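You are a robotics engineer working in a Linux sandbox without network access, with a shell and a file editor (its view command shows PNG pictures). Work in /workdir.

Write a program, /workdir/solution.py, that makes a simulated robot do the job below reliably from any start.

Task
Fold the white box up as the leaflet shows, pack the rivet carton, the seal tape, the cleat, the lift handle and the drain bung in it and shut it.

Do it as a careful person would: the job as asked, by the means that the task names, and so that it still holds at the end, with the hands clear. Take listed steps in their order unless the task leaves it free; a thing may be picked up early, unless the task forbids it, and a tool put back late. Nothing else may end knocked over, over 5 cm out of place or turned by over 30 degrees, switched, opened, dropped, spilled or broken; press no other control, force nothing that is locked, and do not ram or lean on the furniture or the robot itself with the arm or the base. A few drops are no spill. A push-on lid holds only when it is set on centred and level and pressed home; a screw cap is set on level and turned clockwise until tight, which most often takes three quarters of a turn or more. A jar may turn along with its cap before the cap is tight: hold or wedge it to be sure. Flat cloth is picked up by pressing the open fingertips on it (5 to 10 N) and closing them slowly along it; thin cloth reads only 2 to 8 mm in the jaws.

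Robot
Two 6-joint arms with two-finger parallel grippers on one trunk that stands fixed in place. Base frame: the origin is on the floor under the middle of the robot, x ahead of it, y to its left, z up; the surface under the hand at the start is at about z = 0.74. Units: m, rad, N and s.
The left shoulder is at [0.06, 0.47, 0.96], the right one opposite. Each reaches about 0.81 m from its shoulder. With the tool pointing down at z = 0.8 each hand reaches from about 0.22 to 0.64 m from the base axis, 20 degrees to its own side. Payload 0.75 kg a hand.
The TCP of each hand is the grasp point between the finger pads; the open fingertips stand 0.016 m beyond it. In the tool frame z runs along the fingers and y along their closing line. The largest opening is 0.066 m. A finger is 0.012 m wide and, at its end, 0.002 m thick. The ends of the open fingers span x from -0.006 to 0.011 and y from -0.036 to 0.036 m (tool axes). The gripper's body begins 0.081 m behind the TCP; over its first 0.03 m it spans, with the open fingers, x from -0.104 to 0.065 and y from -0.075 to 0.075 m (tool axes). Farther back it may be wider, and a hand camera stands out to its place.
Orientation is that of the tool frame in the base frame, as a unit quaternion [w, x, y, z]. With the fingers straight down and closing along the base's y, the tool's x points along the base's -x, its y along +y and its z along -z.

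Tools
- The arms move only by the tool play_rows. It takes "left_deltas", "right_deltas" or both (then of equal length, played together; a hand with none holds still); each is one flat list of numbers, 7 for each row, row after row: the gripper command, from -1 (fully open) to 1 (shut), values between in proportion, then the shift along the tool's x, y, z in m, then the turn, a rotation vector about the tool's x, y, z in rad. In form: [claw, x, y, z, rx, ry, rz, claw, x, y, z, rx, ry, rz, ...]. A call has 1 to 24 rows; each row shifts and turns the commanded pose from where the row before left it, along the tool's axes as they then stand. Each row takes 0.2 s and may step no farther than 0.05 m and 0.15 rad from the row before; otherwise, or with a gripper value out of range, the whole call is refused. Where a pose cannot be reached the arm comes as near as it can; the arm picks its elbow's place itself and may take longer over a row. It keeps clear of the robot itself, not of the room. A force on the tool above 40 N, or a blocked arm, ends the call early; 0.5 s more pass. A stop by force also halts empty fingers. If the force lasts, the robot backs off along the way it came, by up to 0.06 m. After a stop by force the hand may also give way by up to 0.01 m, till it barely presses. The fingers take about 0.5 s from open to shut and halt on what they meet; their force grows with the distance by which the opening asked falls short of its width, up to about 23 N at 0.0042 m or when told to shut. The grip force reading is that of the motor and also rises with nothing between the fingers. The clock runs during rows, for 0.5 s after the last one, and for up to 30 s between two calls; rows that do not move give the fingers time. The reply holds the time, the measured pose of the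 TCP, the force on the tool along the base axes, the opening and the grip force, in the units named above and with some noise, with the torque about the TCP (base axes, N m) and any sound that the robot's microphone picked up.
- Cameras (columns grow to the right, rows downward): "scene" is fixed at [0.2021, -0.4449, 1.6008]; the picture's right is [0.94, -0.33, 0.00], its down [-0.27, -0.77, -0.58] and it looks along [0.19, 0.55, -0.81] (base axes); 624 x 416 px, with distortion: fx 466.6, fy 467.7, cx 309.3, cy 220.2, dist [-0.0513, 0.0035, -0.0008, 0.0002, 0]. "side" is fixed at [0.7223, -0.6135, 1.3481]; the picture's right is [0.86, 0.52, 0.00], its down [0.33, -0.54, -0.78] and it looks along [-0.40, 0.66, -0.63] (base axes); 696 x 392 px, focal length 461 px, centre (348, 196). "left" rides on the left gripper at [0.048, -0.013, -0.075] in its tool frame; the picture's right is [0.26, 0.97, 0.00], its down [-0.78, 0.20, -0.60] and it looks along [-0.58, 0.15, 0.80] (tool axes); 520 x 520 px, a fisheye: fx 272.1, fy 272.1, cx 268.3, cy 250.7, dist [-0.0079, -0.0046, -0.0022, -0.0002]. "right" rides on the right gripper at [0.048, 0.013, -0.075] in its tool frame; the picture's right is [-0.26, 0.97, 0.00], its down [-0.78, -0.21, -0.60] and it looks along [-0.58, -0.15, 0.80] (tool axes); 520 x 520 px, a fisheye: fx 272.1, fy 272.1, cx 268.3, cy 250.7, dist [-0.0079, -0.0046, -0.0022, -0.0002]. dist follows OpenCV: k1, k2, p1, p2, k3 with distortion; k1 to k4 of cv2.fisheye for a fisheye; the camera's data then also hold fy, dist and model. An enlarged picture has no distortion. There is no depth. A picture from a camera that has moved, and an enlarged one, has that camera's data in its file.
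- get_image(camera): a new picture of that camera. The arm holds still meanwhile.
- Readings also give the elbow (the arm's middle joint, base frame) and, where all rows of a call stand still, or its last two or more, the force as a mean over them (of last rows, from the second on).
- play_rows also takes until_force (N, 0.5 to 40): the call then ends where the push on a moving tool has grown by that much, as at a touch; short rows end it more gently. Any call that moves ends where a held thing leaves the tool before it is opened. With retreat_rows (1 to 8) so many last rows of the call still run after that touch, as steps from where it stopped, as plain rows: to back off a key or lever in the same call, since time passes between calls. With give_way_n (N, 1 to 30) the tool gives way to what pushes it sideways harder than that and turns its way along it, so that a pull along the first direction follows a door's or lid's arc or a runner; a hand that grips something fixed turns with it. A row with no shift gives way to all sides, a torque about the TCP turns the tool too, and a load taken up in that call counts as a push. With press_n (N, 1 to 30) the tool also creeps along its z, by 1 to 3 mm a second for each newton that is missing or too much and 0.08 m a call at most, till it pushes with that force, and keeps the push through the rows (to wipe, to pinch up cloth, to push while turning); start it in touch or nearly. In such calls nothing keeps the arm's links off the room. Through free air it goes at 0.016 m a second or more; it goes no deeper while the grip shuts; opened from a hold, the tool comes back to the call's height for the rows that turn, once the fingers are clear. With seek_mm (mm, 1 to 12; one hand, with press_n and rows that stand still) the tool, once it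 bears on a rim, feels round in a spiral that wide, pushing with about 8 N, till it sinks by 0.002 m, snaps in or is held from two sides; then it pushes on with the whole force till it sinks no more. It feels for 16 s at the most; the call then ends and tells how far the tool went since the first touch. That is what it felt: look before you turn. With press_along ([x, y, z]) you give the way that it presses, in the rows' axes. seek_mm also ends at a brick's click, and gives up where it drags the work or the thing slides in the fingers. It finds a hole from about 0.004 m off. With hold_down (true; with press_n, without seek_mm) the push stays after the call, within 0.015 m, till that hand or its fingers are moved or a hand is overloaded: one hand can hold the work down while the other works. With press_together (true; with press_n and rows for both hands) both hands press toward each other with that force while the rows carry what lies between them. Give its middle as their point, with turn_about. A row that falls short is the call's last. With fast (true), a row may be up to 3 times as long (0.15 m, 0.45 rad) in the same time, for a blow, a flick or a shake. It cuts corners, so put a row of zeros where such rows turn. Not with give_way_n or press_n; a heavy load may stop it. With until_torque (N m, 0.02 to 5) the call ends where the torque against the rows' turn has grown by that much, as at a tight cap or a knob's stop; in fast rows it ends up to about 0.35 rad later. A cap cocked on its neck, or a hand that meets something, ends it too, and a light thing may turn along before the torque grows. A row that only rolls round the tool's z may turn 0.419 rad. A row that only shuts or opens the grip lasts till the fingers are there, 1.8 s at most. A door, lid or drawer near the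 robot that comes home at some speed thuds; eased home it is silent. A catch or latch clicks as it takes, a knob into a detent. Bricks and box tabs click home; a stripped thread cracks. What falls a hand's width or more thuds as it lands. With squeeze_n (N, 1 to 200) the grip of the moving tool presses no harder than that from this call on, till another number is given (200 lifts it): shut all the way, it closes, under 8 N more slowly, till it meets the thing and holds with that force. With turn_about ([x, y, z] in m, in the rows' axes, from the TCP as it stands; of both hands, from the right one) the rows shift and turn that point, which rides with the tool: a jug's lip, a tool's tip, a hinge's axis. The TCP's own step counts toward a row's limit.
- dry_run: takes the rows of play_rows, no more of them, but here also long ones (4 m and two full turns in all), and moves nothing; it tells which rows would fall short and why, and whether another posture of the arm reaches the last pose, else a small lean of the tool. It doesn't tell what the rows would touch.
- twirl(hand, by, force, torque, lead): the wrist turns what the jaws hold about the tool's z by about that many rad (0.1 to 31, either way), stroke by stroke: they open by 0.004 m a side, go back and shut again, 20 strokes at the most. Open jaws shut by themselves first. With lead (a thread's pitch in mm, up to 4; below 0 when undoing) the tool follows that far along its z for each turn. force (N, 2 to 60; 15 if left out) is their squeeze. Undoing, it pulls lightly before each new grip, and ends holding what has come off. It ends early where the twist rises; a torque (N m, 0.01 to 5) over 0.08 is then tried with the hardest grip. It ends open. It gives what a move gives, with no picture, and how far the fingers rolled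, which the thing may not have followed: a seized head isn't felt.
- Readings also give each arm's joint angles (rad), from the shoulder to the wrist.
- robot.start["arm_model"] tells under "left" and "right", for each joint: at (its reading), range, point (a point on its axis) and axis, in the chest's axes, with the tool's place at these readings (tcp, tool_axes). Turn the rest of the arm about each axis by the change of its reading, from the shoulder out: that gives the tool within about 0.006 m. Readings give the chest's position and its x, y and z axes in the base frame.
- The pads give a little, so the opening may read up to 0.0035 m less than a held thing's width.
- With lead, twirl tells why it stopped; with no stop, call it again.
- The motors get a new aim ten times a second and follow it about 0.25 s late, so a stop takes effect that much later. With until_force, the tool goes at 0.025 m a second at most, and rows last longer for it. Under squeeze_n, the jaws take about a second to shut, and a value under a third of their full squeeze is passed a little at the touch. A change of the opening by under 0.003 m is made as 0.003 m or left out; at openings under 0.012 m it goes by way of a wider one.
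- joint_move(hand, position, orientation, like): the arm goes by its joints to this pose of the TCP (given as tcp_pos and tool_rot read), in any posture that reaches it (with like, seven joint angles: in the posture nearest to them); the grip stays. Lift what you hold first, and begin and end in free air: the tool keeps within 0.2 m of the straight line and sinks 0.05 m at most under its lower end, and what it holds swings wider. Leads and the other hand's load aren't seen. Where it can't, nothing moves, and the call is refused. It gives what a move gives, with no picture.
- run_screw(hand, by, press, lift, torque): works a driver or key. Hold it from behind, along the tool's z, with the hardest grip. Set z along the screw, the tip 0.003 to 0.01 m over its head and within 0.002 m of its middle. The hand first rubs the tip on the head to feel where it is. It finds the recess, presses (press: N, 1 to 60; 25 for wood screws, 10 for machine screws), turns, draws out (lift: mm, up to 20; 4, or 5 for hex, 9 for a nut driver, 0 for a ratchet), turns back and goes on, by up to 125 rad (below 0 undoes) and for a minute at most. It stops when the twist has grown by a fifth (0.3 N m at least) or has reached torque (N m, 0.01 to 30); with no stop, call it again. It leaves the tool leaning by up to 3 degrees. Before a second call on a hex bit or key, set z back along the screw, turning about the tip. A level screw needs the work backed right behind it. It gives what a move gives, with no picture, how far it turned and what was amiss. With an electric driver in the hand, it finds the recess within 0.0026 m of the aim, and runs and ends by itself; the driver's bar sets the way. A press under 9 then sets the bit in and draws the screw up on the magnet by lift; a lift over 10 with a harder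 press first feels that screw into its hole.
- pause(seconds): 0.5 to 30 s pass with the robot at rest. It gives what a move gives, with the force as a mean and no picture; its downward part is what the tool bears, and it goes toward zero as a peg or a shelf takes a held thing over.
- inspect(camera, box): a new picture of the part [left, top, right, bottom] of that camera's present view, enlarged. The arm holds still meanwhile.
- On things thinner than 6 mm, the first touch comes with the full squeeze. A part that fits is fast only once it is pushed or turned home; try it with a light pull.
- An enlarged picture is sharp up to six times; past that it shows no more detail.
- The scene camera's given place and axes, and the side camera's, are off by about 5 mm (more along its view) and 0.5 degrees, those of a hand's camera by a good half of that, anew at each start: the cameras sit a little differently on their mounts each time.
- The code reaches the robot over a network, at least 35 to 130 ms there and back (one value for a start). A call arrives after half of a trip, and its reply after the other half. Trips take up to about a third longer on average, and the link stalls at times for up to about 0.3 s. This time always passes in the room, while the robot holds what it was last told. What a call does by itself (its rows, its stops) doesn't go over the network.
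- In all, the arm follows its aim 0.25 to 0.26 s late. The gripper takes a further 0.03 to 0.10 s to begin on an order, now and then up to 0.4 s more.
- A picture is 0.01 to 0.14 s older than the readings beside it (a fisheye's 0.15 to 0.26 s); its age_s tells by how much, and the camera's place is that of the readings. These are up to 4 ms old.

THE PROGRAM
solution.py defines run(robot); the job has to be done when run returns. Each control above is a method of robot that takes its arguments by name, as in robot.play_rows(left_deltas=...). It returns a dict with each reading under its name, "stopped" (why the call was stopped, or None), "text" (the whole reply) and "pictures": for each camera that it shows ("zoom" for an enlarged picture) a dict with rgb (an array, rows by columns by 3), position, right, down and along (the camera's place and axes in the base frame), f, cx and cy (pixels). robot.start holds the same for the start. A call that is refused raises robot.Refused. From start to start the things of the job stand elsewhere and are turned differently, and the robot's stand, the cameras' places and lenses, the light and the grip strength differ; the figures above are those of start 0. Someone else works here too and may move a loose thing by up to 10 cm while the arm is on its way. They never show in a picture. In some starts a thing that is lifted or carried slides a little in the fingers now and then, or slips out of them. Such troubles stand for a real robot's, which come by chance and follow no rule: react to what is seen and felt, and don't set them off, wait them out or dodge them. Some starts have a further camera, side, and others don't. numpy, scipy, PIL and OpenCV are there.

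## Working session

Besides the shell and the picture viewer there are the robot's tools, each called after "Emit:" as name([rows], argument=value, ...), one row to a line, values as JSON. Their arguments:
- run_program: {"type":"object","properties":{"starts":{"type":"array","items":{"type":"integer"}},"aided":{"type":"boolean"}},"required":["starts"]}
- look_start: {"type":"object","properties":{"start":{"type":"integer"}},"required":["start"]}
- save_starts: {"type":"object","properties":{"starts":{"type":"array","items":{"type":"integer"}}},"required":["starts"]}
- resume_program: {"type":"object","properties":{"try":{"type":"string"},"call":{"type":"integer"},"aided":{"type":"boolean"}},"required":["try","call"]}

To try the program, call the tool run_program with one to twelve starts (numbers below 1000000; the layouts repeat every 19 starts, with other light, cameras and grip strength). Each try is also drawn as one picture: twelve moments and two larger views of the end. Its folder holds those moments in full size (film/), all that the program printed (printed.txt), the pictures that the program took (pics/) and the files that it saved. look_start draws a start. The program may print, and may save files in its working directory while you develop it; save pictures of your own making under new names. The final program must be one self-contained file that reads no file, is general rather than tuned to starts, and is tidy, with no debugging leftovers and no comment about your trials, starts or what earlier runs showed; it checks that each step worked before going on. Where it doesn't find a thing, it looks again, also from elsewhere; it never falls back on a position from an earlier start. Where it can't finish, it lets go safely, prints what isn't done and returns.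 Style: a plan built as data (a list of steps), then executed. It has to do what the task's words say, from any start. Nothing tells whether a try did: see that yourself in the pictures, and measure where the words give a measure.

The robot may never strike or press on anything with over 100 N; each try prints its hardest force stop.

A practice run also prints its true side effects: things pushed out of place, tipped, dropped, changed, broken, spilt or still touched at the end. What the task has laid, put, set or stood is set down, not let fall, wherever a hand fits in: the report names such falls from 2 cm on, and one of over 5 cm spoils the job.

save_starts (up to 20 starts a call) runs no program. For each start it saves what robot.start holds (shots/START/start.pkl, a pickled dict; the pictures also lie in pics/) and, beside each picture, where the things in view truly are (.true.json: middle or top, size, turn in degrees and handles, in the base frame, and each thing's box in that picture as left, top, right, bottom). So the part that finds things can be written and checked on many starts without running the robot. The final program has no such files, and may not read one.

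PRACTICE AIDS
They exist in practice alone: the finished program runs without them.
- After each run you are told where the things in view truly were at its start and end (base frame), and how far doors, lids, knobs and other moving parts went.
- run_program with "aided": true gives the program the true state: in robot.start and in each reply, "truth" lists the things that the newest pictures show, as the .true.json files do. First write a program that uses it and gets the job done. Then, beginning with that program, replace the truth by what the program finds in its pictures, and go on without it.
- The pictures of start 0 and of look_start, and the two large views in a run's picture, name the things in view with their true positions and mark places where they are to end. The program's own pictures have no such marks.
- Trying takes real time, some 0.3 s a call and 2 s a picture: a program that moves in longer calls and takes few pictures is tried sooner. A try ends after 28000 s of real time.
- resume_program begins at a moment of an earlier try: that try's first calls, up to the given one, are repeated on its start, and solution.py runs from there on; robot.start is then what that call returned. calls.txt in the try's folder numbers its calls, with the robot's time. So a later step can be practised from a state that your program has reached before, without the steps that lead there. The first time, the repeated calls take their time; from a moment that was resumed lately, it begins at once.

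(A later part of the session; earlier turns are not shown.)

Emit:
run_program(starts=[427,392,408], aided=true)

```text
start 427: the program ran to its end; ended at 325 s after 209 calls; force stops 0; side effects: kit box front is still touched; kit box roll is still touched; picture: runs/155_start427/film.png
truly, at the start (base frame, m): white box middle [0.275, 0.279, 0.741], turned -27.0 degrees; rivet carton middle [0.364, -0.12, 0.75], turned 20.0 degrees; white box inside top [0.276, 0.28, 0.743], turned -27.0 degrees; seal tape middle [0.525, -0.033, 0.749], turned 166.0 degrees; cleat middle [0.623, 0.074, 0.749], turned -3.0 degrees; lift handle middle [0.476, 0.068, 0.75], turned 15.0 degrees; drain bung middle [0.353, 0.027, 0.75], turned 4.0 degrees; white box right back ear middle [0.433, 0.312, 0.741], turned to 0.0 degrees (shut 90.0, open 0.0); leaflet middle [0.635, 0.401, 0.873], turned -97.0 degrees; white box right lid wing middle [0.469, 0.405, 0.741], turned to 0.0 degrees (shut 90.0, open 0.0); white box right side middle [0.388, 0.222, 0.741], turned to 0.0 degrees (shut 90.0, open 0.0); white box back wall middle [0.321, 0.369, 0.741], turned to -0.0 degrees (shut 90.0, open 0.0); white box lid middle [0.364, 0.455, 0.741], turned to 0.0 degrees (shut 90.0, open 0.0); lamp rocker middle [0.32, -0.18, 0.759], turned -87.0 degrees; white box right front ear middle [0.342, 0.13, 0.741], turned to -0.0 degrees (shut 90.0, open 0.0); white box lid flap middle [0.405, 0.537, 0.741], turned to 0.0 degrees (shut 90.0, open 0.0)
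truly, at the end (base frame, m): white box middle [0.394, 0.24, 0.742], turned 6.0 degrees; rivet carton middle [0.364, -0.12, 0.75], turned 20.0 degrees; white box inside top [0.394, 0.241, 0.743], turned 6.0 degrees; seal tape middle [0.525, -0.033, 0.749], turned 166.0 degrees; cleat middle [0.623, 0.074, 0.749], turned -3.0 degrees; lift handle middle [0.481, 0.063, 0.75], turned 21.0 degrees; drain bung middle [0.353, 0.027, 0.75], turned 4.0 degrees; white box wall top middle [0.408, 0.111, 0.741], turned to 0.0 degrees (shut 90.0, open 0.0); white box front wall middle [0.405, 0.139, 0.741], turned to -0.0 degrees (shut 90.0, open 0.0); white box inner wall middle [0.41, 0.084, 0.742], turned to 0.2 degrees (shut 90.0, open 0.0); white box left front ear middle [0.296, 0.127, 0.766], turned to -13.3 degrees (shut 90.0, open 0.0); white box left side middle [0.292, 0.229, 0.766], turned to 86.6 degrees (shut 90.0, open 0.0); white box right front ear middle [0.513, 0.15, 0.766], turned to -12.8 degrees (shut 90.0, open 0.0); white box left back ear middle [0.275, 0.328, 0.766], turned to -13.5 degrees (shut 90.0, open 0.0); white box right side middle [0.496, 0.25, 0.766], turned to 87.2 degrees (shut 90.0, open 0.0); white box back wall middle [0.384, 0.34, 0.742], turned to -0.0 degrees (shut 90.0, open 0.0)
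truly, parts that move: white box right back ear turns from 90 (shut) to 0 (open) degrees: 0 at the start, -32.5 to 0 on the way, -13.1 at the end; white box right lid wing turns from 90 (shut) to 0 (open) degrees: 0 at the start, 0 to 0 on the way, 0 at the end; white box right side turns from 90 (shut) to 0 (open) degrees: 0 at the start, 0 to 149.6 on the way, 87.2 at the end; white box back wall turns from 90 (shut) to 0 (open) degrees: -0 at the start, -0.6 to 0.3 on the way, -0 at the end; white box lid turns from 90 (shut) to 0 (open) degrees: 0 at the start, 0 to 0 on the way, 0 at the end; white box right front ear turns from 90 (shut) to 0 (open) degrees: -0 at the start, -32.1 to -0 on the way, -12.8 at the end; white box lid flap turns from 90 (shut) to 0 (open) degrees: 0 at the start, 0 to 0 on the way, 0 at the end; white box left back ear turns from 90 (shut) to 0 (open) degrees: 0 at the start, -35.7 to 0.5 on the way, -13.5 at the end

start 392: the program ran to its end; ended at 249 s after 144 calls; force stops 0; side effects: kit box front is still touched; kit box roll is still touched; picture: runs/155_start392/film.png
truly, at the start (base frame, m): white box middle [0.414, 0.213, 0.741], turned 1.0 degrees; rivet carton middle [0.304, -0.219, 0.75], turned -29.0 degrees; white box inside top [0.414, 0.214, 0.743], turned 1.0 degrees; seal tape middle [0.539, -0.081, 0.749], turned -146.0 degrees; cleat middle [0.554, -0.271, 0.749], turned 38.0 degrees; lift handle middle [0.353, -0.049, 0.75], turned 119.0 degrees; drain bung middle [0.443, -0.11, 0.75], turned -19.0 degrees; white box front wall middle [0.416, 0.111, 0.741], turned to -0.0 degrees (shut 90.0, open 0.0); white box left side middle [0.288, 0.21, 0.741], turned to 0.0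 degrees (shut 90.0, open 0.0); white box wall top middle [0.417, 0.083, 0.741], turned to -0.0 degrees (shut 90.0, open 0.0); white box left front ear middle [0.29, 0.108, 0.741], turned to -0.0 degrees (shut 90.0, open 0.0); white box back wall middle [0.412, 0.314, 0.741], turned to -0.0 degrees (shut 90.0, open 0.0); white box inner wall middle [0.418, 0.056, 0.741], turned to -0.0 degrees (shut 90.0, open 0.0); white box left back ear middle [0.286, 0.311, 0.741], turned to 0.0 degrees (shut 90.0, open 0.0); white box right side middle [0.54, 0.215, 0.741], turned to 0.0 degrees (shut 90.0, open 0.0); white box right front ear middle [0.542, 0.113, 0.741], turned to -0.0 degrees (shut 90.0, open 0.0)
truly, at the end (base frame, m): white box middle [0.416, 0.201, 0.742], turned -9.0 degrees; rivet carton middle [0.304, -0.219, 0.75], turned -29.0 degrees; white box inside top [0.417, 0.203, 0.743], turned -9.0 degrees; seal tape middle [0.539, -0.081, 0.749], turned -146.0 degrees; cleat middle [0.554, -0.271, 0.749], turned 38.0 degrees; lift handle middle [0.353, -0.049, 0.75], turned 119.0 degrees; drain bung middle [0.443, -0.11, 0.75], turned -19.0 degrees; white box wall top middle [0.396, 0.073, 0.741], turned to 0.1 degrees (shut 90.0, open 0.0); white box front wall middle [0.4, 0.101, 0.741], turned to -0.0 degrees (shut 90.0, open 0.0); white box inner wall middle [0.392, 0.046, 0.742], turned to 0.0 degrees (shut 90.0, open 0.0); white box left front ear middle [0.293, 0.117, 0.765], turned to -10.2 degrees (shut 90.0, open 0.0); white box left side middle [0.314, 0.217, 0.766], turned to 84.9 degrees (shut 90.0, open 0.0); white box right front ear middle [0.506, 0.083, 0.766], turned to -7.1 degrees (shut 90.0, open 0.0); white box left back ear middle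 [0.325, 0.317, 0.765], turned to -10.4 degrees (shut 90.0, open 0.0); white box right side middle [0.519, 0.185, 0.766], turned to 85.2 degrees (shut 90.0, open 0.0); white box back wall middle [0.432, 0.301, 0.742], turned to 0.0 degrees (shut 90.0, open 0.0)
truly, parts that move: white box front wall turns from 90 (shut) to 0 (open) degrees: -0 at the start, -0 to 0.2 on the way, -0 at the end; white box left side turns from 90 (shut) to 0 (open) degrees: 0 at the start, 0 to 148.6 on the way, 84.9 at the end; white box wall top turns from 90 (shut) to 0 (open) degrees: -0 at the start, -0 to 0.1 on the way, 0.1 at the end; white box left front ear turns from 90 (shut) to 0 (open) degrees: -0 at the start, -28.4 to 0.7 on the way, -10.2 at the end; white box back wall turns from 90 (shut) to 0 (open) degrees: -0 at the start, -0.4 to -0 on the way, 0 at the end; white box inner wall turns from 90 (shut) to 0 (open) degrees: -0 at the start, -0 to -0 on the way, 0 at the end; white box left back ear turns from 90 (shut) to 0 (open) degrees: 0 at the start, -28.7 to 0 on the way, -10.4 at the end; white box right side turns from 90 (shut) to 0 (open) degrees: 0 at the start, 0 to 146 on the way, 85.2 at the end

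start 408: the program ran to its end; ended at 310 s after 193 calls; force stops 0; side effects: kit box front is still touched; kit box roll is still touched; picture: runs/155_start408/film.png
truly, at the start (base frame, m): white box middle [0.275, 0.279, 0.741], turned -27.0 degrees; rivet carton middle [0.364, -0.12, 0.75], turned 20.0 degrees; white box inside top [0.276, 0.28, 0.743], turned -27.0 degrees; seal tape middle [0.525, -0.033, 0.749], turned 166.0 degrees; cleat middle [0.623, 0.074, 0.749], turned -3.0 degrees; lift handle middle [0.476, 0.068, 0.75], turned 15.0 degrees; drain bung middle [0.353, 0.027, 0.75], turned 4.0 degrees; white box right back ear middle [0.433, 0.312, 0.741], turned to 0.0 degrees (shut 90.0, open 0.0); white box back wall middle [0.321, 0.369, 0.741], turned to -0.0 degrees (shut 90.0, open 0.0); white box right side middle [0.388, 0.222, 0.741], turned to 0.0 degrees (shut 90.0, open 0.0); white box right lid wing middle [0.469, 0.405, 0.741], turned to 0.0 degrees (shut 90.0, open 0.0); white box lid middle [0.364, 0.455, 0.741], turned to 0.0 degrees (shut 90.0, open 0.0); leaflet middle [0.635, 0.401, 0.873], turned -97.0 degrees; white box right front ear middle [0.342, 0.13, 0.741], turned to -0.0 degrees (shut 90.0, open 0.0); spare fuse block middle [0.39, -0.825, 0.746], turned -90.0 degrees; white box front wall middle [0.23, 0.188, 0.741], turned to -0.0 degrees (shut 90.0, open 0.0)
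truly, at the end (base frame, m): white box middle [0.401, 0.234, 0.742], turned 1.0 degrees; white box inside top [0.401, 0.235, 0.743], turned 1.0 degrees; seal tape middle [0.525, -0.033, 0.749], turned 166.0 degrees; cleat middle [0.623, 0.074, 0.749], turned -3.0 degrees; lift handle middle [0.479, 0.057, 0.75], turned 31.0 degrees; drain bung middle [0.353, 0.027, 0.75], turned 4.0 degrees; white box wall top middle [0.403, 0.104, 0.741], turned to -0.0 degrees (shut 90.0, open 0.0); white box front wall middle [0.403, 0.132, 0.741], turned to -0.0 degrees (shut 90.0, open 0.0); white box inner wall middle [0.404, 0.077, 0.741], turned to 0.1 degrees (shut 90.0, open 0.0); white box left front ear middle [0.293, 0.13, 0.766], turned to -14.6 degrees (shut 90.0, open 0.0); white box left side middle [0.298, 0.232, 0.766], turned to 86.9 degrees (shut 90.0, open 0.0); white box right front ear middle [0.512, 0.134, 0.766], turned to -12.7 degrees (shut 90.0, open 0.0); white box left back ear middle [0.289, 0.331, 0.766], turned to -14.8 degrees (shut 90.0, open 0.0); white box right side middle [0.504, 0.235, 0.766], turned to 87.1 degrees (shut 90.0, open 0.0); white box back wall middle [0.399, 0.335, 0.742], turned to -0.0 degrees (shut 90.0, open 0.0); white box left lid wing middle [0.282, 0.432, 0.742], turned to 0.0 degrees (shut 90.0, open 0.0)
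truly, parts that move: white box right back ear turns from 90 (shut) to 0 (open) degrees: 0 at the start, -32.5 to 0 on the way, -12.9 at the end; white box back wall turns from 90 (shut) to 0 (open) degrees: -0 at the start, -0.1 to -0 on the way, -0 at the end; white box right side turns from 90 (shut) to 0 (open) degrees: 0 at the start, 0 to 149.6 on the way, 87.1 at the end; white box right lid wing turns from 90 (shut) to 0 (open) degrees: 0 at the start, 0 to 0.1 on the way, 0.1 at the end; white box lid turns from 90 (shut) to 0 (open) degrees: 0 at the start, 0 to 0 on the way, 0 at the end; white box right front ear turns from 90 (shut) to 0 (open) degrees: -0 at the start, -32 to -0 on the way, -12.7 at the end; white box front wall turns from 90 (shut) to 0 (open) degrees: -0 at the start, -0.1 to -0 on the way, -0 at the end; white box left back ear turns from 90 (shut) to 0 (open) degrees: 0 at the start, -37.8 to 0.1 on the way, -14.8 at the end
```

```bash
cd /workdir; cp /tmp/solution_154.py solution.py; cut -c1-150 runs/155_start427/out.txt | grep -v thing; for s in 392 408; do grep -A2 "over\|TROUBLE" runs/155_start$s/out.txt | cut -c1-150; done
```

```text
  ?? call 28 (-2, 'right joints', 19) survey>tour
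   fingers 0.2 0.2
  ?? call 50 (-2, 'right joints', 4) fold_side>pinch_ear>make_room>slide
  ?? call 51 (-2, 'right joints', 0) fold_side>pinch_ear>make_room>slide>lift
    seen 55 1043/1130 off[4 2]-0
   fingers -0.3 -0.2
    seen 67 1018/1143 off[4 1]-0
   fingers -0.2 0.1
    seen 76 969/1073 off[4 1]0
   fingers -0.1 0.1
    seen 89 938/1058 off[4 1]0
   fingers -0.2 -0.1
    seen 99 947/1071 off[5 1]1
   fingers -0.1 -0.2
    seen 109 906/1004 off[4 0]0
   fingers -0.3 0.1
    seen 120 1044/1133 off[5 1]0
    seen 125 773/828 off[4 0]0
136 roll | l [ 111.4 -127.2   13.9] e[-5.7  3.3 -2.7] F[-4.   7.1 28.9] g33.6
    pic 137 off[-19  -7]7 far=44
    seen 144 791/896 far~19 off[4 0]0 far=20
155 over | l [ 45.2 -13.4  17.4] e[13.4 -3.4 10.9] F[ 2.1  4.1 22.2] g60.9
    pic 156 off[4 4]1 far=150 fbe=-32 ffe=-32
    seen 161 555/681 far~86 ffe~-14 fbe~-13 off[4 0]0 far=88 fbe=-13 ffe=-13
== snap 161 fold the far side up t=251.1
    seen 170 1002/1141 off[4 1]1
    seen 175 889/967 off[4 0]1
186 roll | l [-114.9 -131.2   14. ] e[ 2.3 -0.7 -2.6] F[-9.5 10.2 26.6] g34.3
    pic 187 off[20 -9]-5 near=45
    seen 193 989/1150 near~21 off[5 1]0 near=20
    place 0 > 2 [390. 237.   6.] ['0 right joints@0']
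203 over | l [-41.8 -11.6  18.3] e[-5.  -1.6  7.3] F[-9.3  6.7 21.7] g61.2
    pic 204 off[5 3]0 nbe=-36 near=151 nfe=-35
    seen 209 809/972 near~86 nfe~-13 nbe~-14 off[4 0]0 nbe=-14 near=87 nfe=-13
== snap 209 fold the near side up t=325.0
== snap 209 end t=325.0
91 over | l [ 43.6 -12.1  19.7] e[11.8 -2.1 13.2] F[ 3.5  1.2 15.8] g60.5
    pic 92 off[-7 -1]1 far=146 fbe=-22 ffe=-22
    seen 97 802/878 far~85 ffe~-7 fbe~-8 off[-6 -3]-0 far=85 fbe=-7 ffe=-7
--
138 over | l [-39.6 -11.9  19.7] e[-2.1 -1.9  6.3] F[-10.2   5.2  17.1] g61.6
    pic 139 off[-3 -4]-0 nbe=-29 near=149 nfe=-28
    seen 144 967/1052 near~84 nfe~-10 nbe~-10 off[-5 -5]-0 nbe=-10 near=85 nfe=-10
139 over | l [ 44.9 -13.9  17.4] e[13.1 -3.9 10.9] F[ 3.3  3.3 21.1] g60.7
    pic 140 off[3 2]0 far=150 fbe=-32 ffe=-32
    seen 145 614/756 far~87 ffe~-13 fbe~-13 off[ 3 -1]1 far=87 fbe=-13 ffe=-13
--
187 over | l [-41.7 -11.9  17.6] e[-4.9 -1.9  6.5] F[-10.2   6.9  22. ] g61.0
    pic 188 off[5 2]0 nbe=-38 near=151 nfe=-37
    seen 193 847/1046 near~86 nfe~-15 nbe~-15 off[3 0]0 nbe=-15 near=87 nfe=-15
```

```bash
cd /workdir; F=""; for s in 407 409 411 412 413; do F="$F $(ls runs/154_start$s/pics/*_zoom.png | tail -1)"; done; ls runs/154_start409/pics/*.png | tail -22 | xargs -n1 basename | tr '\n' ' '; G=""; for s in 407 409 411 412 413; do k=1; [ $s = 409 ] && k=2; G="$G $(ls runs/154_start$s/pics/*_right.png | tail -$k | head -1)"; done; python3 dev/mont.py 5 340 $G $F
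```

```text
568_left.png 569_zoom.png 579_right.png 586_zoom.png 587_right.png 588_zoom.png 599_zoom.png 600_right.png 601_left.png 602_zoom.png 618_zoom.png 619_left.png 620_zoom.png 625_left.png 627_right.png 628_zoom.png 629_right.png 630_left.png 631_zoom.png 633_zoom.png 634_left.png 635_zoom.png 
```

View /workdir/pics/a.png

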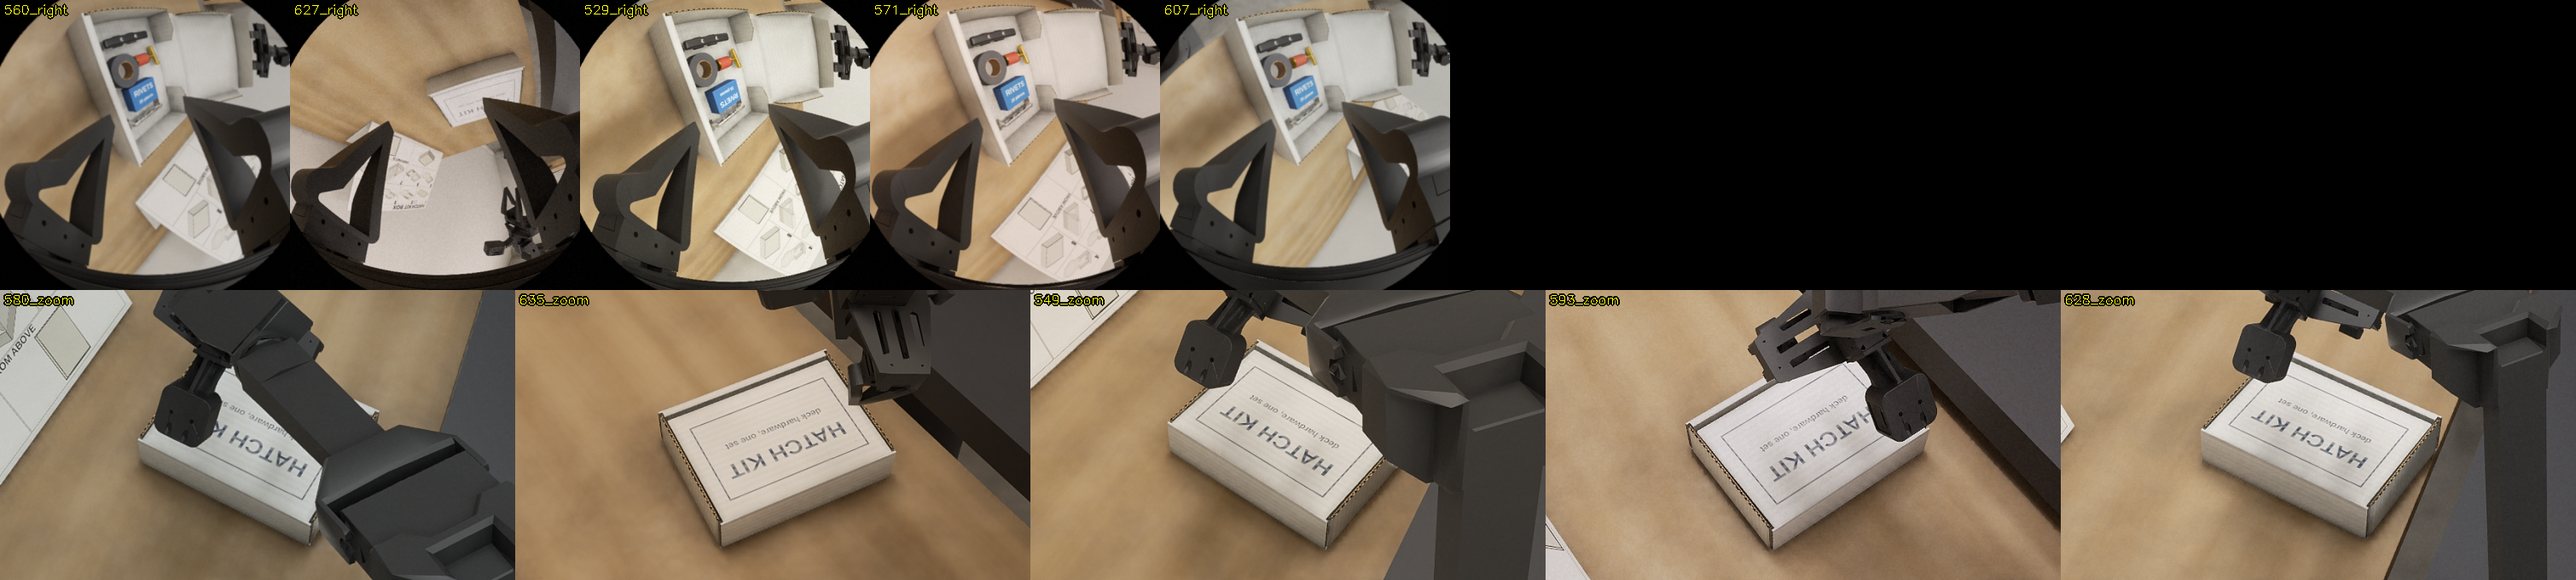

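```bash
cd /workdir; ls shots | tr '\n' ' '; python3 dev/mont.py 4 400 runs/154_start409/pics/{600,618,619,620}*.png
```

```text
0 1 10 11 12 13 14 15 16 17 18 19 2 20 21 22 23 24 25 26 27 28 29 3 30 31 32 33 34 35 36 37 392 4 427 5 6 7 8 9 
```

View /workdir/pics/a.png

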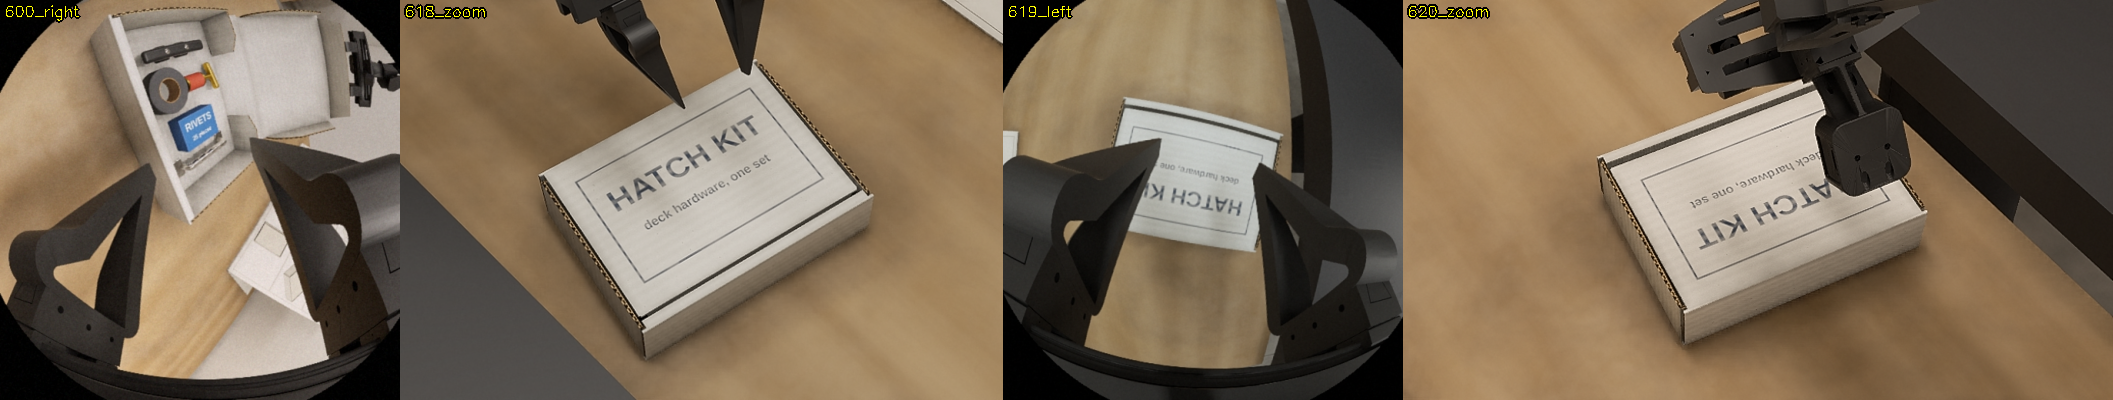

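Emit:
save_starts(starts=[409])

```text
shots/409: start.pkl, pics/000_scene.true.json, pics/000_right.true.json, pics/000_left.true.json, pics/000_side.true.json
```

```bash
cd /workdir; cat > /tmp/sp3.py <<'E'
exec(open('/tmp/ur.py').read())
rig,view=unaided('154_start409')
for d in ((0,0),(0.005,0.003),(-0.005,-0.004),(0.004,-0.005),(-0.004,0.006)):
    V=[view(n) for n in (618,619,620)]
    b=tray(0.34+d[0],0.093+d[1],-11,back=88,lid=92,flap=88,near_wing=93,far_wing=93); m,s=locate(b,V,.025,dict.fromkeys(('back','lid'),(0,95)))
    print(b.t[:2,3].round(3),m,s,np.round(b.lid_angles),[splayed(b,V,n) for n in ('near wing','far wing')])
E
python3 /tmp/sp3.py; grep -n "^def locate" -A32 dev/vision.py
```

```text
[0.36 0.2 ] 32.67903250112538 15
[0.34 0.09] [0 1 1 1 1 2 2 2 2 2 3 0 0 0 0 0 0 0 0 0 0 0 0 0 2 1 2 1 0 0 0 0 0 0 0 0 0 0 0 0 0 0 0 0 0 0 0 0 0 0 0 0 0 0 0 0 0 0 0 0 0 0 0 0 0 0 0 0 0 0 0 0 0 0 0 0 0 0 0 0 0 0 0 0 0 0 0 0 0 0 0 0 1 1 1 1 1 1 1
 1 0 0 0 0 0 1 1 0 0 1 1 1 1 0 1 0 0 0 1 1 0 1 0 1 1 2 2 2 2 2 2 2 2 2 2 2 2 2 2 2 2 2 2 2 2 2 2 2 2 1 2 2 2 2 2 2 2 2 2 2 2 2 2 2 2 1 0 0 0 0 1 0 0 1 1 2 2 1 0 0 1 1 1 1 1 1 1 1 1 1 1 1 1 1 1 1 1 1
 1 1 1 1 1 1 1 1 1 1 1 1 2 0 0 0 0 0 0 0 0 0 0 0 0 0 0 0 0 0 0 0 0 0 0 0 0 0 0 0 0 0 0 0 0 0 0 0 0 0 0 0 0 0 0 0 0 0 0 0 0 0 0 0 0 0 0 0 0 0 0 0 0 0 0 0 0 0 0 0 0 0 0 0 0 0 0 1 0 0 0 0 1 1 1 1 1 1 1
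 1 1 0 1 1 1 1 1 0 0 0 0 0 0 0 0 0 0 0 0 0 0 0 0 0 0 0 0 0 0 0 1 1 1 1 1 1 1 1 1 1 1 1 1 1 1 1 1 1 1 1 1 1 1 1 1 1 1 1 1 1 1 1 1 1 1 1 1 0 0 0 0 0 0 0 0 0 0 0 0 0 0 0 0 0 0 0 0 0 0 0 0 0 0 0 0 0 0 0
 0 0 0 0 0 0 0 0 0 0 0 0 0 0 0 0 0 0 0 0 0 0 0 0 0 0 0 0 0 0 0 0 0 0 0 0 0 0 0 0 0 0 1 0 0 0 0 0 0 1 1 0 1 0 1 0 1 1 0 1 0 0 0 0 0 1 1 1 1 1 1 1 0 0 0 0 0 0 0 0 0 0 0 0 0 0 0 0 0 0 0 0 0 0 0 0 0 0 0
 0 0 0 0 0 0 0 0 0 0 0 0 0 0 0 0 0 0 0 0 0 0] [2 2 2 2 2 2 2 2 2 3 3 3 2 2 1 1 1 1 1 1 1 1 1 1 3 2 2 2 1 0 0 0 0 0 0 0 0 0 1 1 0 0 0 0 0 0 0 0 0 0 0 0 0 0 0 0 0 0 0 0 0 0 0 0 0 0 0 0 0 0 0 0 0 0 0 0 0 0 0 0 0 0 0 0 0 0 0 0 0 1 2 1 1 1 1 1 1 1 1
 1 1 1 1 3 3 2 2 2 2 2 2 2 2 2 2 2 2 2 2 2 2 2 2 2 2 2 2 2 2 2 2 2 2 2 2 2 2 2 2 2 2 2 2 2 2 2 2 2 2 2 2 2 2 2 2 2 2 2 2 2 2 2 2 2 2 2 2 2 2 2 2 2 2 2 2 2 2 1 1 1 1 1 1 1 1 1 1 1 1 1 1 1 1 1 1 1 1 1
 1 1 1 1 1 1 1 2 2 2 2 2 3 3 0 0 0 0 0 0 0 0 0 0 0 0 0 0 0 0 0 0 0 0 0 0 0 0 0 0 0 0 0 0 0 0 0 0 0 0 0 1 0 0 1 0 0 0 0 0 0 0 0 0 0 0 0 0 0 0 0 0 0 0 0 0 0 0 0 0 0 0 0 0 0 0 0 3 1 1 0 1 1 1 1 1 1 1 1
 1 1 1 1 1 1 1 1 1 1 1 1 1 1 1 1 1 1 1 1 1 1 1 1 1 1 1 1 1 1 1 3 3 2 2 2 2 2 1 1 1 1 1 1 1 1 1 1 1 1 1 1 1 1 1 1 1 1 1 1 1 1 1 2 2 2 2 2 0 0 0 0 0 0 0 0 0 0 0 0 0 0 0 0 0 0 0 0 0 0 0 0 0 0 0 0 0 0 0
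 0 0 0 0 0 0 1 1 0 0 0 0 0 0 0 0 0 0 0 0 0 0 0 0 0 0 0 0 0 0 0 0 0 0 0 0 0 0 0 0 0 0 2 1 1 1 0 1 1 1 1 1 1 1 1 1 1 1 1 1 1 1 1 1 1 1 1 1 1 1 1 1 1 1 1 1 1 1 1 1 1 1 1 1 1 0 0 0 0 0 0 0 0 0 0 0 0 0 0
 0 0 0 0 0 0 0 0 0 0 0 0 0 0 0 0 0 0 0 0 0 0] [80. 82. 80.] [False, False]
[0.34 0.09] [0 1 1 1 2 1 2 2 2 2 3 2 1 1 1 1 1 1 1 1 1 1 1 0 2 2 1 0 0 0 0 0 0 0 0 0 0 0 0 0 0 0 0 0 0 0 0 0 0 0 0 0 0 0 0 0 0 0 0 0 0 0 0 0 0 0 0 0 0 0 0 0 0 0 0 0 0 0 0 0 0 0 0 0 0 0 0 0 0 1 2 0 0 1 1 1 1 1 1
 1 1 2 0 3 2 0 0 1 1 1 1 1 1 1 1 1 0 0 0 1 0 0 0 0 0 0 0 0 0 0 0 0 0 0 0 0 0 0 0 0 0 0 0 0 0 0 0 0 0 0 0 0 0 0 0 0 0 0 0 0 0 0 0 0 0 0 0 0 0 0 0 0 0 0 0 1 0 0 0 0 1 0 1 0 1 0 1 0 1 0 1 0 0 0 0 0 0 0
 0 0 0 0 0 0 0 0 0 1 0 1 0 0 0 0 0 0 0 0 0 0 0 0 0 0 0 0 0 0 0 0 0 0 0 0 0 0 0 0 0 0 0 0 0 0 0 0 0 0 0 0 0 0 0 0 0 0 0 0 0 0 0 0 0 0 0 0 0 0 0 0 0 0 0 0 0 0 0 0 0 0 0 0 0 0 0 1 0 1 1 1 0 0 0 0 0 0 1
 1 0 1 0 1 1 1 1 1 0 1 0 0 0 1 0 0 0 0 0 1 0 0 0 0 0 0 0 0 0 0 1 2 2 2 1 1 1 1 1 1 1 1 1 1 1 1 0 1 1 2 2 2 2 2 2 1 2 1 1 1 2 1 2 1 2 1 2 0 0 0 0 0 0 0 0 0 0 0 0 0 0 0 0 0 0 0 0 0 0 0 0 0 0 0 0 0 0 0
 0 0 0 0 0 0 0 0 0 0 0 0 0 0 0 0 0 0 0 0 0 0 0 0 0 0 0 0 0 0 0 0 0 0 0 0 0 0 0 0 0 0 0 0 0 0 0 0 0 0 1 0 1 1 0 1 0 0 0 1 1 1 1 1 1 0 0 0 1 0 0 0 0 0 0 1 1 1 0 0 0 0 0 0 0 0 0 0 0 0 0 0 0 0 0 0 0 0 0
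 0 0 0 0 0 0 0 0 0 0 0 0 0 0 0 0 0 0 0 0 0 0] [2 2 2 2 2 2 2 2 2 3 3 3 2 2 1 1 1 1 1 1 1 1 1 1 3 2 2 1 1 0 0 0 0 0 0 0 0 0 1 0 0 0 0 0 0 0 0 0 0 0 0 0 0 0 0 0 0 0 0 0 0 0 0 0 0 0 0 0 0 0 0 0 0 0 0 0 0 0 0 0 0 0 0 0 0 0 0 0 0 1 2 1 1 1 1 1 1 1 1
 1 1 2 2 3 3 3 2 2 2 2 2 2 2 2 2 1 1 1 1 1 1 0 0 0 0 0 0 0 0 0 0 0 0 0 0 0 0 0 0 0 0 0 0 0 0 0 0 0 0 0 0 0 0 0 0 0 0 0 0 0 0 0 0 0 0 0 0 0 0 1 1 1 1 1 1 2 1 1 1 1 1 1 1 1 1 1 1 1 1 1 1 1 1 1 1 1 1 1
 1 1 1 1 1 1 1 2 2 2 2 2 3 3 0 0 0 0 0 0 0 0 0 0 0 0 0 0 0 0 0 0 0 0 0 0 0 0 0 0 0 0 0 0 0 0 0 0 0 0 0 1 0 0 1 0 0 0 0 0 0 0 0 0 0 0 0 0 0 0 0 0 0 0 0 0 0 0 0 0 0 0 0 0 0 0 0 3 1 1 1 1 1 1 1 1 1 1 1
 1 1 1 1 1 1 1 1 1 1 1 1 1 1 1 1 1 1 1 1 1 1 1 1 1 1 1 1 1 1 1 3 2 2 2 2 1 1 1 1 1 1 1 2 2 1 1 1 1 1 2 2 2 2 2 2 2 2 2 2 2 2 2 2 2 2 2 2 0 0 0 0 0 0 0 0 0 0 0 0 0 0 0 0 0 0 0 0 0 0 0 0 0 0 0 0 0 0 0
 0 0 0 0 0 0 1 0 0 0 0 0 0 0 0 0 0 0 0 0 0 0 0 0 0 0 0 0 0 0 0 0 0 0 0 0 0 0 0 0 0 0 2 1 1 1 1 1 1 1 1 1 1 1 1 1 1 1 1 1 1 1 1 1 1 1 1 1 1 1 1 1 1 1 1 1 1 1 1 1 1 1 1 1 1 0 0 0 0 0 0 0 0 0 0 0 0 0 0
 0 0 0 0 0 0 0 0 0 0 0 0 0 0 0 0 0 0 0 0 0 0] [88. 84. 88.] [False, False]
[0.34 0.09] [0 2 1 2 1 2 2 2 2 3 3 1 2 1 0 1 1 0 1 1 1 0 1 1 2 1 1 1 0 0 0 0 0 0 0 0 0 0 0 0 0 0 0 0 0 0 0 0 0 0 0 0 0 0 0 0 0 0 0 0 0 0 0 0 0 0 0 0 0 0 0 0 0 0 0 0 0 0 0 0 0 0 0 0 0 0 0 0 0 0 2 0 0 1 1 1 1 1 0
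 0 0 0 0 0 0 1 1 0 0 1 1 1 1 1 0 0 0 0 0 0 1 0 0 0 0 1 1 1 1 1 1 1 1 1 1 1 1 1 1 1 1 1 1 1 1 1 1 0 1 1 0 1 1 1 1 1 1 1 1 1 1 1 1 1 1 0 0 0 0 0 0 0 0 0 0 2 1 1 0 1 1 1 1 1 1 1 1 1 1 1 1 1 1 1 1 1 1 1
 1 1 1 1 1 1 1 1 1 1 1 2 2 1 0 0 0 0 0 0 0 0 0 0 0 0 0 0 0 0 0 0 0 0 0 0 0 0 0 0 0 0 0 0 0 0 0 0 0 0 0 0 0 0 1 0 0 0 0 0 0 0 0 0 0 0 0 0 0 0 0 0 0 0 0 0 0 0 0 0 0 0 0 0 0 0 0 1 0 0 0 0 1 0 1 1 1 1 1
 1 1 1 0 1 1 1 1 1 1 0 0 0 0 0 0 0 0 0 0 0 0 0 0 0 0 0 0 0 0 0 2 1 3 1 2 1 1 1 1 1 1 1 1 1 1 1 1 1 1 1 1 1 1 1 1 1 1 1 1 1 1 0 1 0 1 0 1 0 0 0 0 0 0 0 0 0 0 0 0 0 0 0 0 0 0 0 0 0 0 0 0 0 0 0 0 0 0 0
 0 0 0 0 0 0 0 0 0 0 0 0 0 0 0 0 0 0 0 0 0 0 0 0 0 0 0 0 0 0 0 0 0 0 0 0 0 0 0 0 0 0 0 0 1 0 0 0 1 0 1 0 1 1 1 0 1 0 1 0 1 1 0 0 0 0 0 1 1 1 1 1 1 0 0 0 0 0 0 0 0 0 0 0 0 0 0 0 0 0 0 0 0 0 0 0 0 0 0
 0 0 0 0 0 0 0 0 0 0 0 0 0 0 0 0 0 0 0 0 0 0] [2 2 2 2 2 2 2 2 2 3 3 3 2 2 1 1 1 1 1 1 1 1 1 1 3 2 2 2 2 1 0 0 0 0 0 0 0 0 1 0 0 0 0 0 0 0 0 0 0 0 0 0 0 0 0 0 0 0 0 0 0 0 0 0 0 0 0 0 0 0 0 0 0 0 0 0 0 0 0 0 0 0 0 0 0 0 0 1 1 2 2 1 1 1 1 1 1 1 1
 1 1 1 1 3 3 2 2 2 2 2 2 2 2 2 2 2 2 2 2 2 2 2 2 2 2 2 2 2 2 2 2 2 2 2 2 2 2 2 2 2 2 2 2 2 2 2 2 2 2 2 2 2 2 2 2 2 2 2 2 2 2 2 1 1 1 1 2 2 2 2 2 2 2 2 2 2 2 2 1 1 1 1 1 1 1 1 1 1 1 1 1 1 1 1 1 1 1 1
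 1 1 1 1 1 1 1 2 2 2 2 3 3 3 0 0 0 0 0 0 0 0 0 0 0 0 0 0 0 0 0 0 0 0 0 0 0 0 0 0 0 0 0 0 0 0 0 0 0 0 0 1 0 0 1 0 0 0 0 0 0 0 0 0 0 0 0 0 0 0 0 0 0 0 0 0 0 0 0 0 0 0 0 0 0 0 0 3 1 1 0 1 1 1 1 1 1 1 1
 1 1 1 1 1 1 1 1 1 1 1 1 1 1 1 1 1 1 1 1 1 1 1 1 1 1 1 1 1 1 1 3 3 3 2 2 2 2 2 1 1 1 1 1 1 1 1 1 1 1 1 1 1 1 1 1 1 1 1 1 1 1 2 2 2 2 2 2 0 0 0 0 0 0 0 0 0 0 0 0 0 0 0 0 0 0 0 0 0 0 0 0 0 0 0 0 0 0 0
 0 0 0 0 0 0 1 1 0 0 0 0 0 0 0 0 0 0 0 0 0 0 0 0 0 0 0 0 0 0 0 0 0 0 0 0 0 0 0 0 0 0 2 1 1 1 0 0 1 1 1 1 1 1 1 1 1 1 1 1 1 1 1 1 1 1 1 1 1 1 1 1 1 1 1 1 1 1 1 1 1 1 1 1 1 0 0 0 0 0 0 0 0 0 0 0 0 0 0
 0 0 0 0 0 0 0 0 0 0 0 0 0 0 0 0 0 0 0 0 0 0] [80. 84. 85.] [False, False]
[0.34 0.09] [1 2 1 2 1 2 2 2 2 1 2 1 1 0 0 1 1 0 1 1 0 0 1 1 2 1 1 1 1 0 0 0 0 0 0 0 0 0 0 0 0 0 0 0 0 0 0 0 0 0 0 0 0 0 0 0 0 0 0 0 0 0 0 0 0 0 0 0 0 0 0 0 0 0 0 0 0 0 0 0 0 0 0 0 0 0 0 0 0 1 1 1 1 1 1 1 1 1 1
 0 0 0 0 0 0 1 1 0 0 1 1 1 1 1 1 0 0 0 0 0 1 0 0 0 0 1 1 1 1 1 1 0 1 1 1 1 1 1 1 1 1 1 1 1 1 1 1 1 1 1 1 0 1 1 0 1 1 1 1 1 1 1 1 1 1 0 0 0 0 0 0 0 1 0 0 2 1 1 0 1 1 1 1 1 1 1 1 1 1 1 1 1 1 1 1 1 1 1
 1 1 1 1 1 1 1 1 1 2 1 1 2 1 0 0 0 0 0 0 0 0 0 0 0 0 0 0 0 0 0 0 0 0 0 0 0 0 0 0 0 0 0 0 0 0 0 0 0 0 0 0 0 0 1 0 0 0 0 0 0 0 0 0 0 0 0 0 0 0 0 0 0 0 0 0 0 0 0 0 0 0 0 0 0 0 0 2 0 0 0 0 1 1 1 1 1 1 1
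 1 1 1 0 1 1 0 1 1 1 0 0 0 0 0 0 0 0 0 0 0 0 0 0 0 0 0 0 0 0 0 1 1 3 1 1 0 0 0 1 1 0 1 1 1 1 1 1 1 1 1 1 1 1 1 1 1 1 1 1 0 1 1 1 1 1 1 1 0 0 0 0 0 0 0 0 0 0 0 0 0 0 0 0 0 0 0 0 0 0 0 0 0 0 0 0 0 0 0
 0 0 0 0 0 0 1 0 0 0 0 0 0 0 0 0 0 0 0 0 0 0 0 0 0 0 0 0 0 0 0 0 0 0 0 0 0 0 0 0 0 0 0 0 0 0 0 0 1 1 0 1 1 1 1 1 1 1 1 1 1 1 0 0 0 0 0 0 0 0 0 0 0 0 0 0 0 0 0 0 0 0 0 0 0 0 0 0 0 0 0 0 0 0 0 0 0 0 0
 0 0 0 0 0 0 0 0 0 0 0 0 0 0 0 0 0 0 0 0 0 0] [2 2 2 2 2 2 2 2 2 3 3 3 2 2 1 1 1 1 1 1 1 1 1 1 3 2 2 2 2 1 0 0 0 0 0 0 0 0 1 1 0 0 0 0 0 0 0 0 0 0 0 0 0 0 0 0 0 0 0 0 0 0 0 0 0 0 0 0 0 0 0 0 0 0 0 0 0 0 0 0 0 0 0 0 0 0 0 1 1 2 2 1 1 1 1 1 1 1 1
 1 1 1 1 3 3 2 2 2 2 2 2 2 2 2 2 2 2 2 2 2 2 2 2 2 2 2 2 2 2 2 2 2 2 2 2 2 2 2 2 2 2 2 2 2 2 2 2 2 2 2 2 2 2 2 2 2 2 2 2 1 1 1 1 1 1 1 1 2 2 2 2 2 2 2 2 2 2 2 1 1 1 1 1 1 1 1 1 1 1 1 1 1 1 1 1 1 1 1
 1 1 1 1 1 1 1 1 2 2 2 2 3 3 0 0 0 0 0 0 0 0 0 0 0 0 0 0 0 0 0 0 0 0 0 0 0 0 0 0 0 0 0 0 0 0 0 0 0 0 0 1 0 0 1 0 0 0 0 0 0 0 0 0 0 0 0 0 0 0 0 0 0 0 0 0 0 0 0 0 0 0 0 0 0 0 0 3 1 1 0 1 1 1 1 1 1 1 1
 1 1 1 1 1 1 1 1 1 1 1 1 1 1 1 1 1 1 1 1 1 1 1 1 1 1 1 1 1 1 1 3 3 3 2 2 2 2 2 1 1 1 1 1 1 1 1 1 1 1 1 1 1 1 1 1 1 1 1 1 1 1 2 2 2 2 2 2 0 0 0 0 0 0 0 0 0 0 0 0 0 0 0 0 0 0 0 0 0 0 0 0 0 0 0 0 0 0 0
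 0 0 0 0 0 0 1 1 0 0 0 0 0 0 0 0 0 0 0 0 0 0 0 0 0 0 0 0 0 0 0 0 0 0 0 0 0 0 0 0 0 0 2 1 1 1 0 0 1 1 1 1 1 1 1 1 1 1 1 1 1 1 1 1 1 1 1 1 1 1 1 1 1 1 1 1 1 1 1 1 1 1 1 1 1 0 0 0 0 0 0 0 0 0 0 0 0 0 0
 0 0 0 0 0 0 0 0 0 0 0 0 0 0 0 0 0 0 0 0 0 0] [80. 84. 85.] [False, False]
[0.34 0.09] [0 1 1 1 2 1 2 2 2 2 3 2 1 1 1 1 1 1 1 1 1 1 1 0 2 2 1 0 0 0 0 0 0 0 0 0 0 0 0 0 0 0 0 0 0 0 0 0 0 0 0 0 0 0 0 0 0 0 0 0 0 0 0 0 0 0 0 0 0 0 0 0 0 0 0 0 0 0 0 0 0 0 0 0 0 0 0 0 0 1 2 0 0 1 1 1 1 1 1
 1 1 2 0 3 2 0 0 1 1 1 1 1 1 1 1 1 0 0 0 1 0 0 0 0 0 0 0 0 0 0 0 0 0 0 0 0 0 0 0 0 0 0 0 0 0 0 0 0 0 0 0 0 0 0 0 0 0 0 0 0 0 0 0 0 0 0 0 0 0 0 0 0 0 0 0 1 0 0 0 0 1 0 1 0 1 0 1 0 1 0 1 0 0 0 0 0 0 0
 0 0 0 0 0 0 0 0 0 1 0 1 0 0 0 0 0 0 0 0 0 0 0 0 0 0 0 0 0 0 0 0 0 0 0 0 0 0 0 0 0 0 0 0 0 0 0 0 0 0 0 0 0 0 0 0 0 0 0 0 0 0 0 0 0 0 0 0 0 0 0 0 0 0 0 0 0 0 0 0 0 0 0 0 0 0 0 1 0 1 1 1 0 0 0 0 0 0 1
 1 0 1 0 1 1 1 1 1 0 1 0 0 0 1 0 0 0 0 0 1 0 0 0 0 0 0 0 0 0 0 1 2 2 2 1 1 1 1 1 1 1 1 1 1 1 1 0 1 1 2 2 2 2 2 2 1 2 1 1 1 2 1 2 1 2 1 2 0 0 0 0 0 0 0 0 0 0 0 0 0 0 0 0 0 0 0 0 0 0 0 0 0 0 0 0 0 0 0
 0 0 0 0 0 0 0 0 0 0 0 0 0 0 0 0 0 0 0 0 0 0 0 0 0 0 0 0 0 0 0 0 0 0 0 0 0 0 0 0 0 0 0 0 0 0 0 0 0 0 1 0 1 1 0 1 0 0 0 1 1 1 1 1 1 0 0 0 1 0 0 0 0 0 0 1 1 1 0 0 0 0 0 0 0 0 0 0 0 0 0 0 0 0 0 0 0 0 0
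 0 0 0 0 0 0 0 0 0 0 0 0 0 0 0 0 0 0 0 0 0 0] [2 2 2 2 2 2 2 2 2 3 3 3 2 2 1 1 1 1 1 1 1 1 1 1 3 2 2 1 1 0 0 0 0 0 0 0 0 0 1 0 0 0 0 0 0 0 0 0 0 0 0 0 0 0 0 0 0 0 0 0 0 0 0 0 0 0 0 0 0 0 0 0 0 0 0 0 0 0 0 0 0 0 0 0 0 0 0 0 0 1 2 1 1 1 1 1 1 1 1
 1 1 2 2 3 3 3 2 2 2 2 2 2 2 2 2 1 1 1 1 1 1 0 0 0 0 0 0 0 0 0 0 0 0 0 0 0 0 0 0 0 0 0 0 0 0 0 0 0 0 0 0 0 0 0 0 0 0 0 0 0 0 0 0 0 0 0 0 0 0 1 1 1 1 1 1 2 1 1 1 1 1 1 1 1 1 1 1 1 1 1 1 1 1 1 1 1 1 1
 1 1 1 1 1 1 1 2 2 2 2 2 3 3 0 0 0 0 0 0 0 0 0 0 0 0 0 0 0 0 0 0 0 0 0 0 0 0 0 0 0 0 0 0 0 0 0 0 0 0 0 1 0 0 1 0 0 0 0 0 0 0 0 0 0 0 0 0 0 0 0 0 0 0 0 0 0 0 0 0 0 0 0 0 0 0 0 3 1 1 1 1 1 1 1 1 1 1 1
 1 1 1 1 1 1 1 1 1 1 1 1 1 1 1 1 1 1 1 1 1 1 1 1 1 1 1 1 1 1 1 3 2 2 2 2 1 1 1 1 1 1 1 2 2 1 1 1 1 1 2 2 2 2 2 2 2 2 2 2 2 2 2 2 2 2 2 2 0 0 0 0 0 0 0 0 0 0 0 0 0 0 0 0 0 0 0 0 0 0 0 0 0 0 0 0 0 0 0
 0 0 0 0 0 0 1 0 0 0 0 0 0 0 0 0 0 0 0 0 0 0 0 0 0 0 0 0 0 0 0 0 0 0 0 0 0 0 0 0 0 0 2 1 1 1 1 1 1 1 1 1 1 1 1 1 1 1 1 1 1 1 1 1 1 1 1 1 1 1 1 1 1 1 1 1 1 1 1 1 1 1 1 1 1 0 0 0 0 0 0 0 0 0 0 0 0 0 0
 0 0 0 0 0 0 0 0 0 0 0 0 0 0 0 0 0 0 0 0 0 0] [88. 84. 88.] [False, False]
467:def locate(box, views, shift, loose):
468-    """Fit the box to pictures; it may be off by shift (m), and the creases in loose anywhere in their ranges."""
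469-    firm = np.flatnonzero(~CARRIED[EDGE_PANEL][:, [INDEX[name] for name in loose]].any(1))
470-    seek_place(box, views, shift, min(7 * shift, 0.6), firm)
471-    if shift > 0.04:
472-        seek_place(box, views, 0.02, 0.14, firm)
473-    settled = list(box.locked)
474-    if "lid" in loose:
475-        seek_lid(box, views)
476-        settled += ["back", "lid"]
477-    for name, (low, high) in loose.items():
478-        if name not in settled:
479-            seek_crease(box, views, name, low, high)
480-    creases = np.radians([0] + [0 if name in settled else 5 if name in loose else 2 for name in NAMES[1:]])
481-    refine(box, views, (7, 5, 4, 3, 2, 2), [0.004, 0.004, 0, 0, 0, 0.025], creases, [0.0005] * 3 + [0.002] * 3)
482-    return sum(v.matched.astype(int) for v in views), sum(v.sought.astype(int) for v in views)
```

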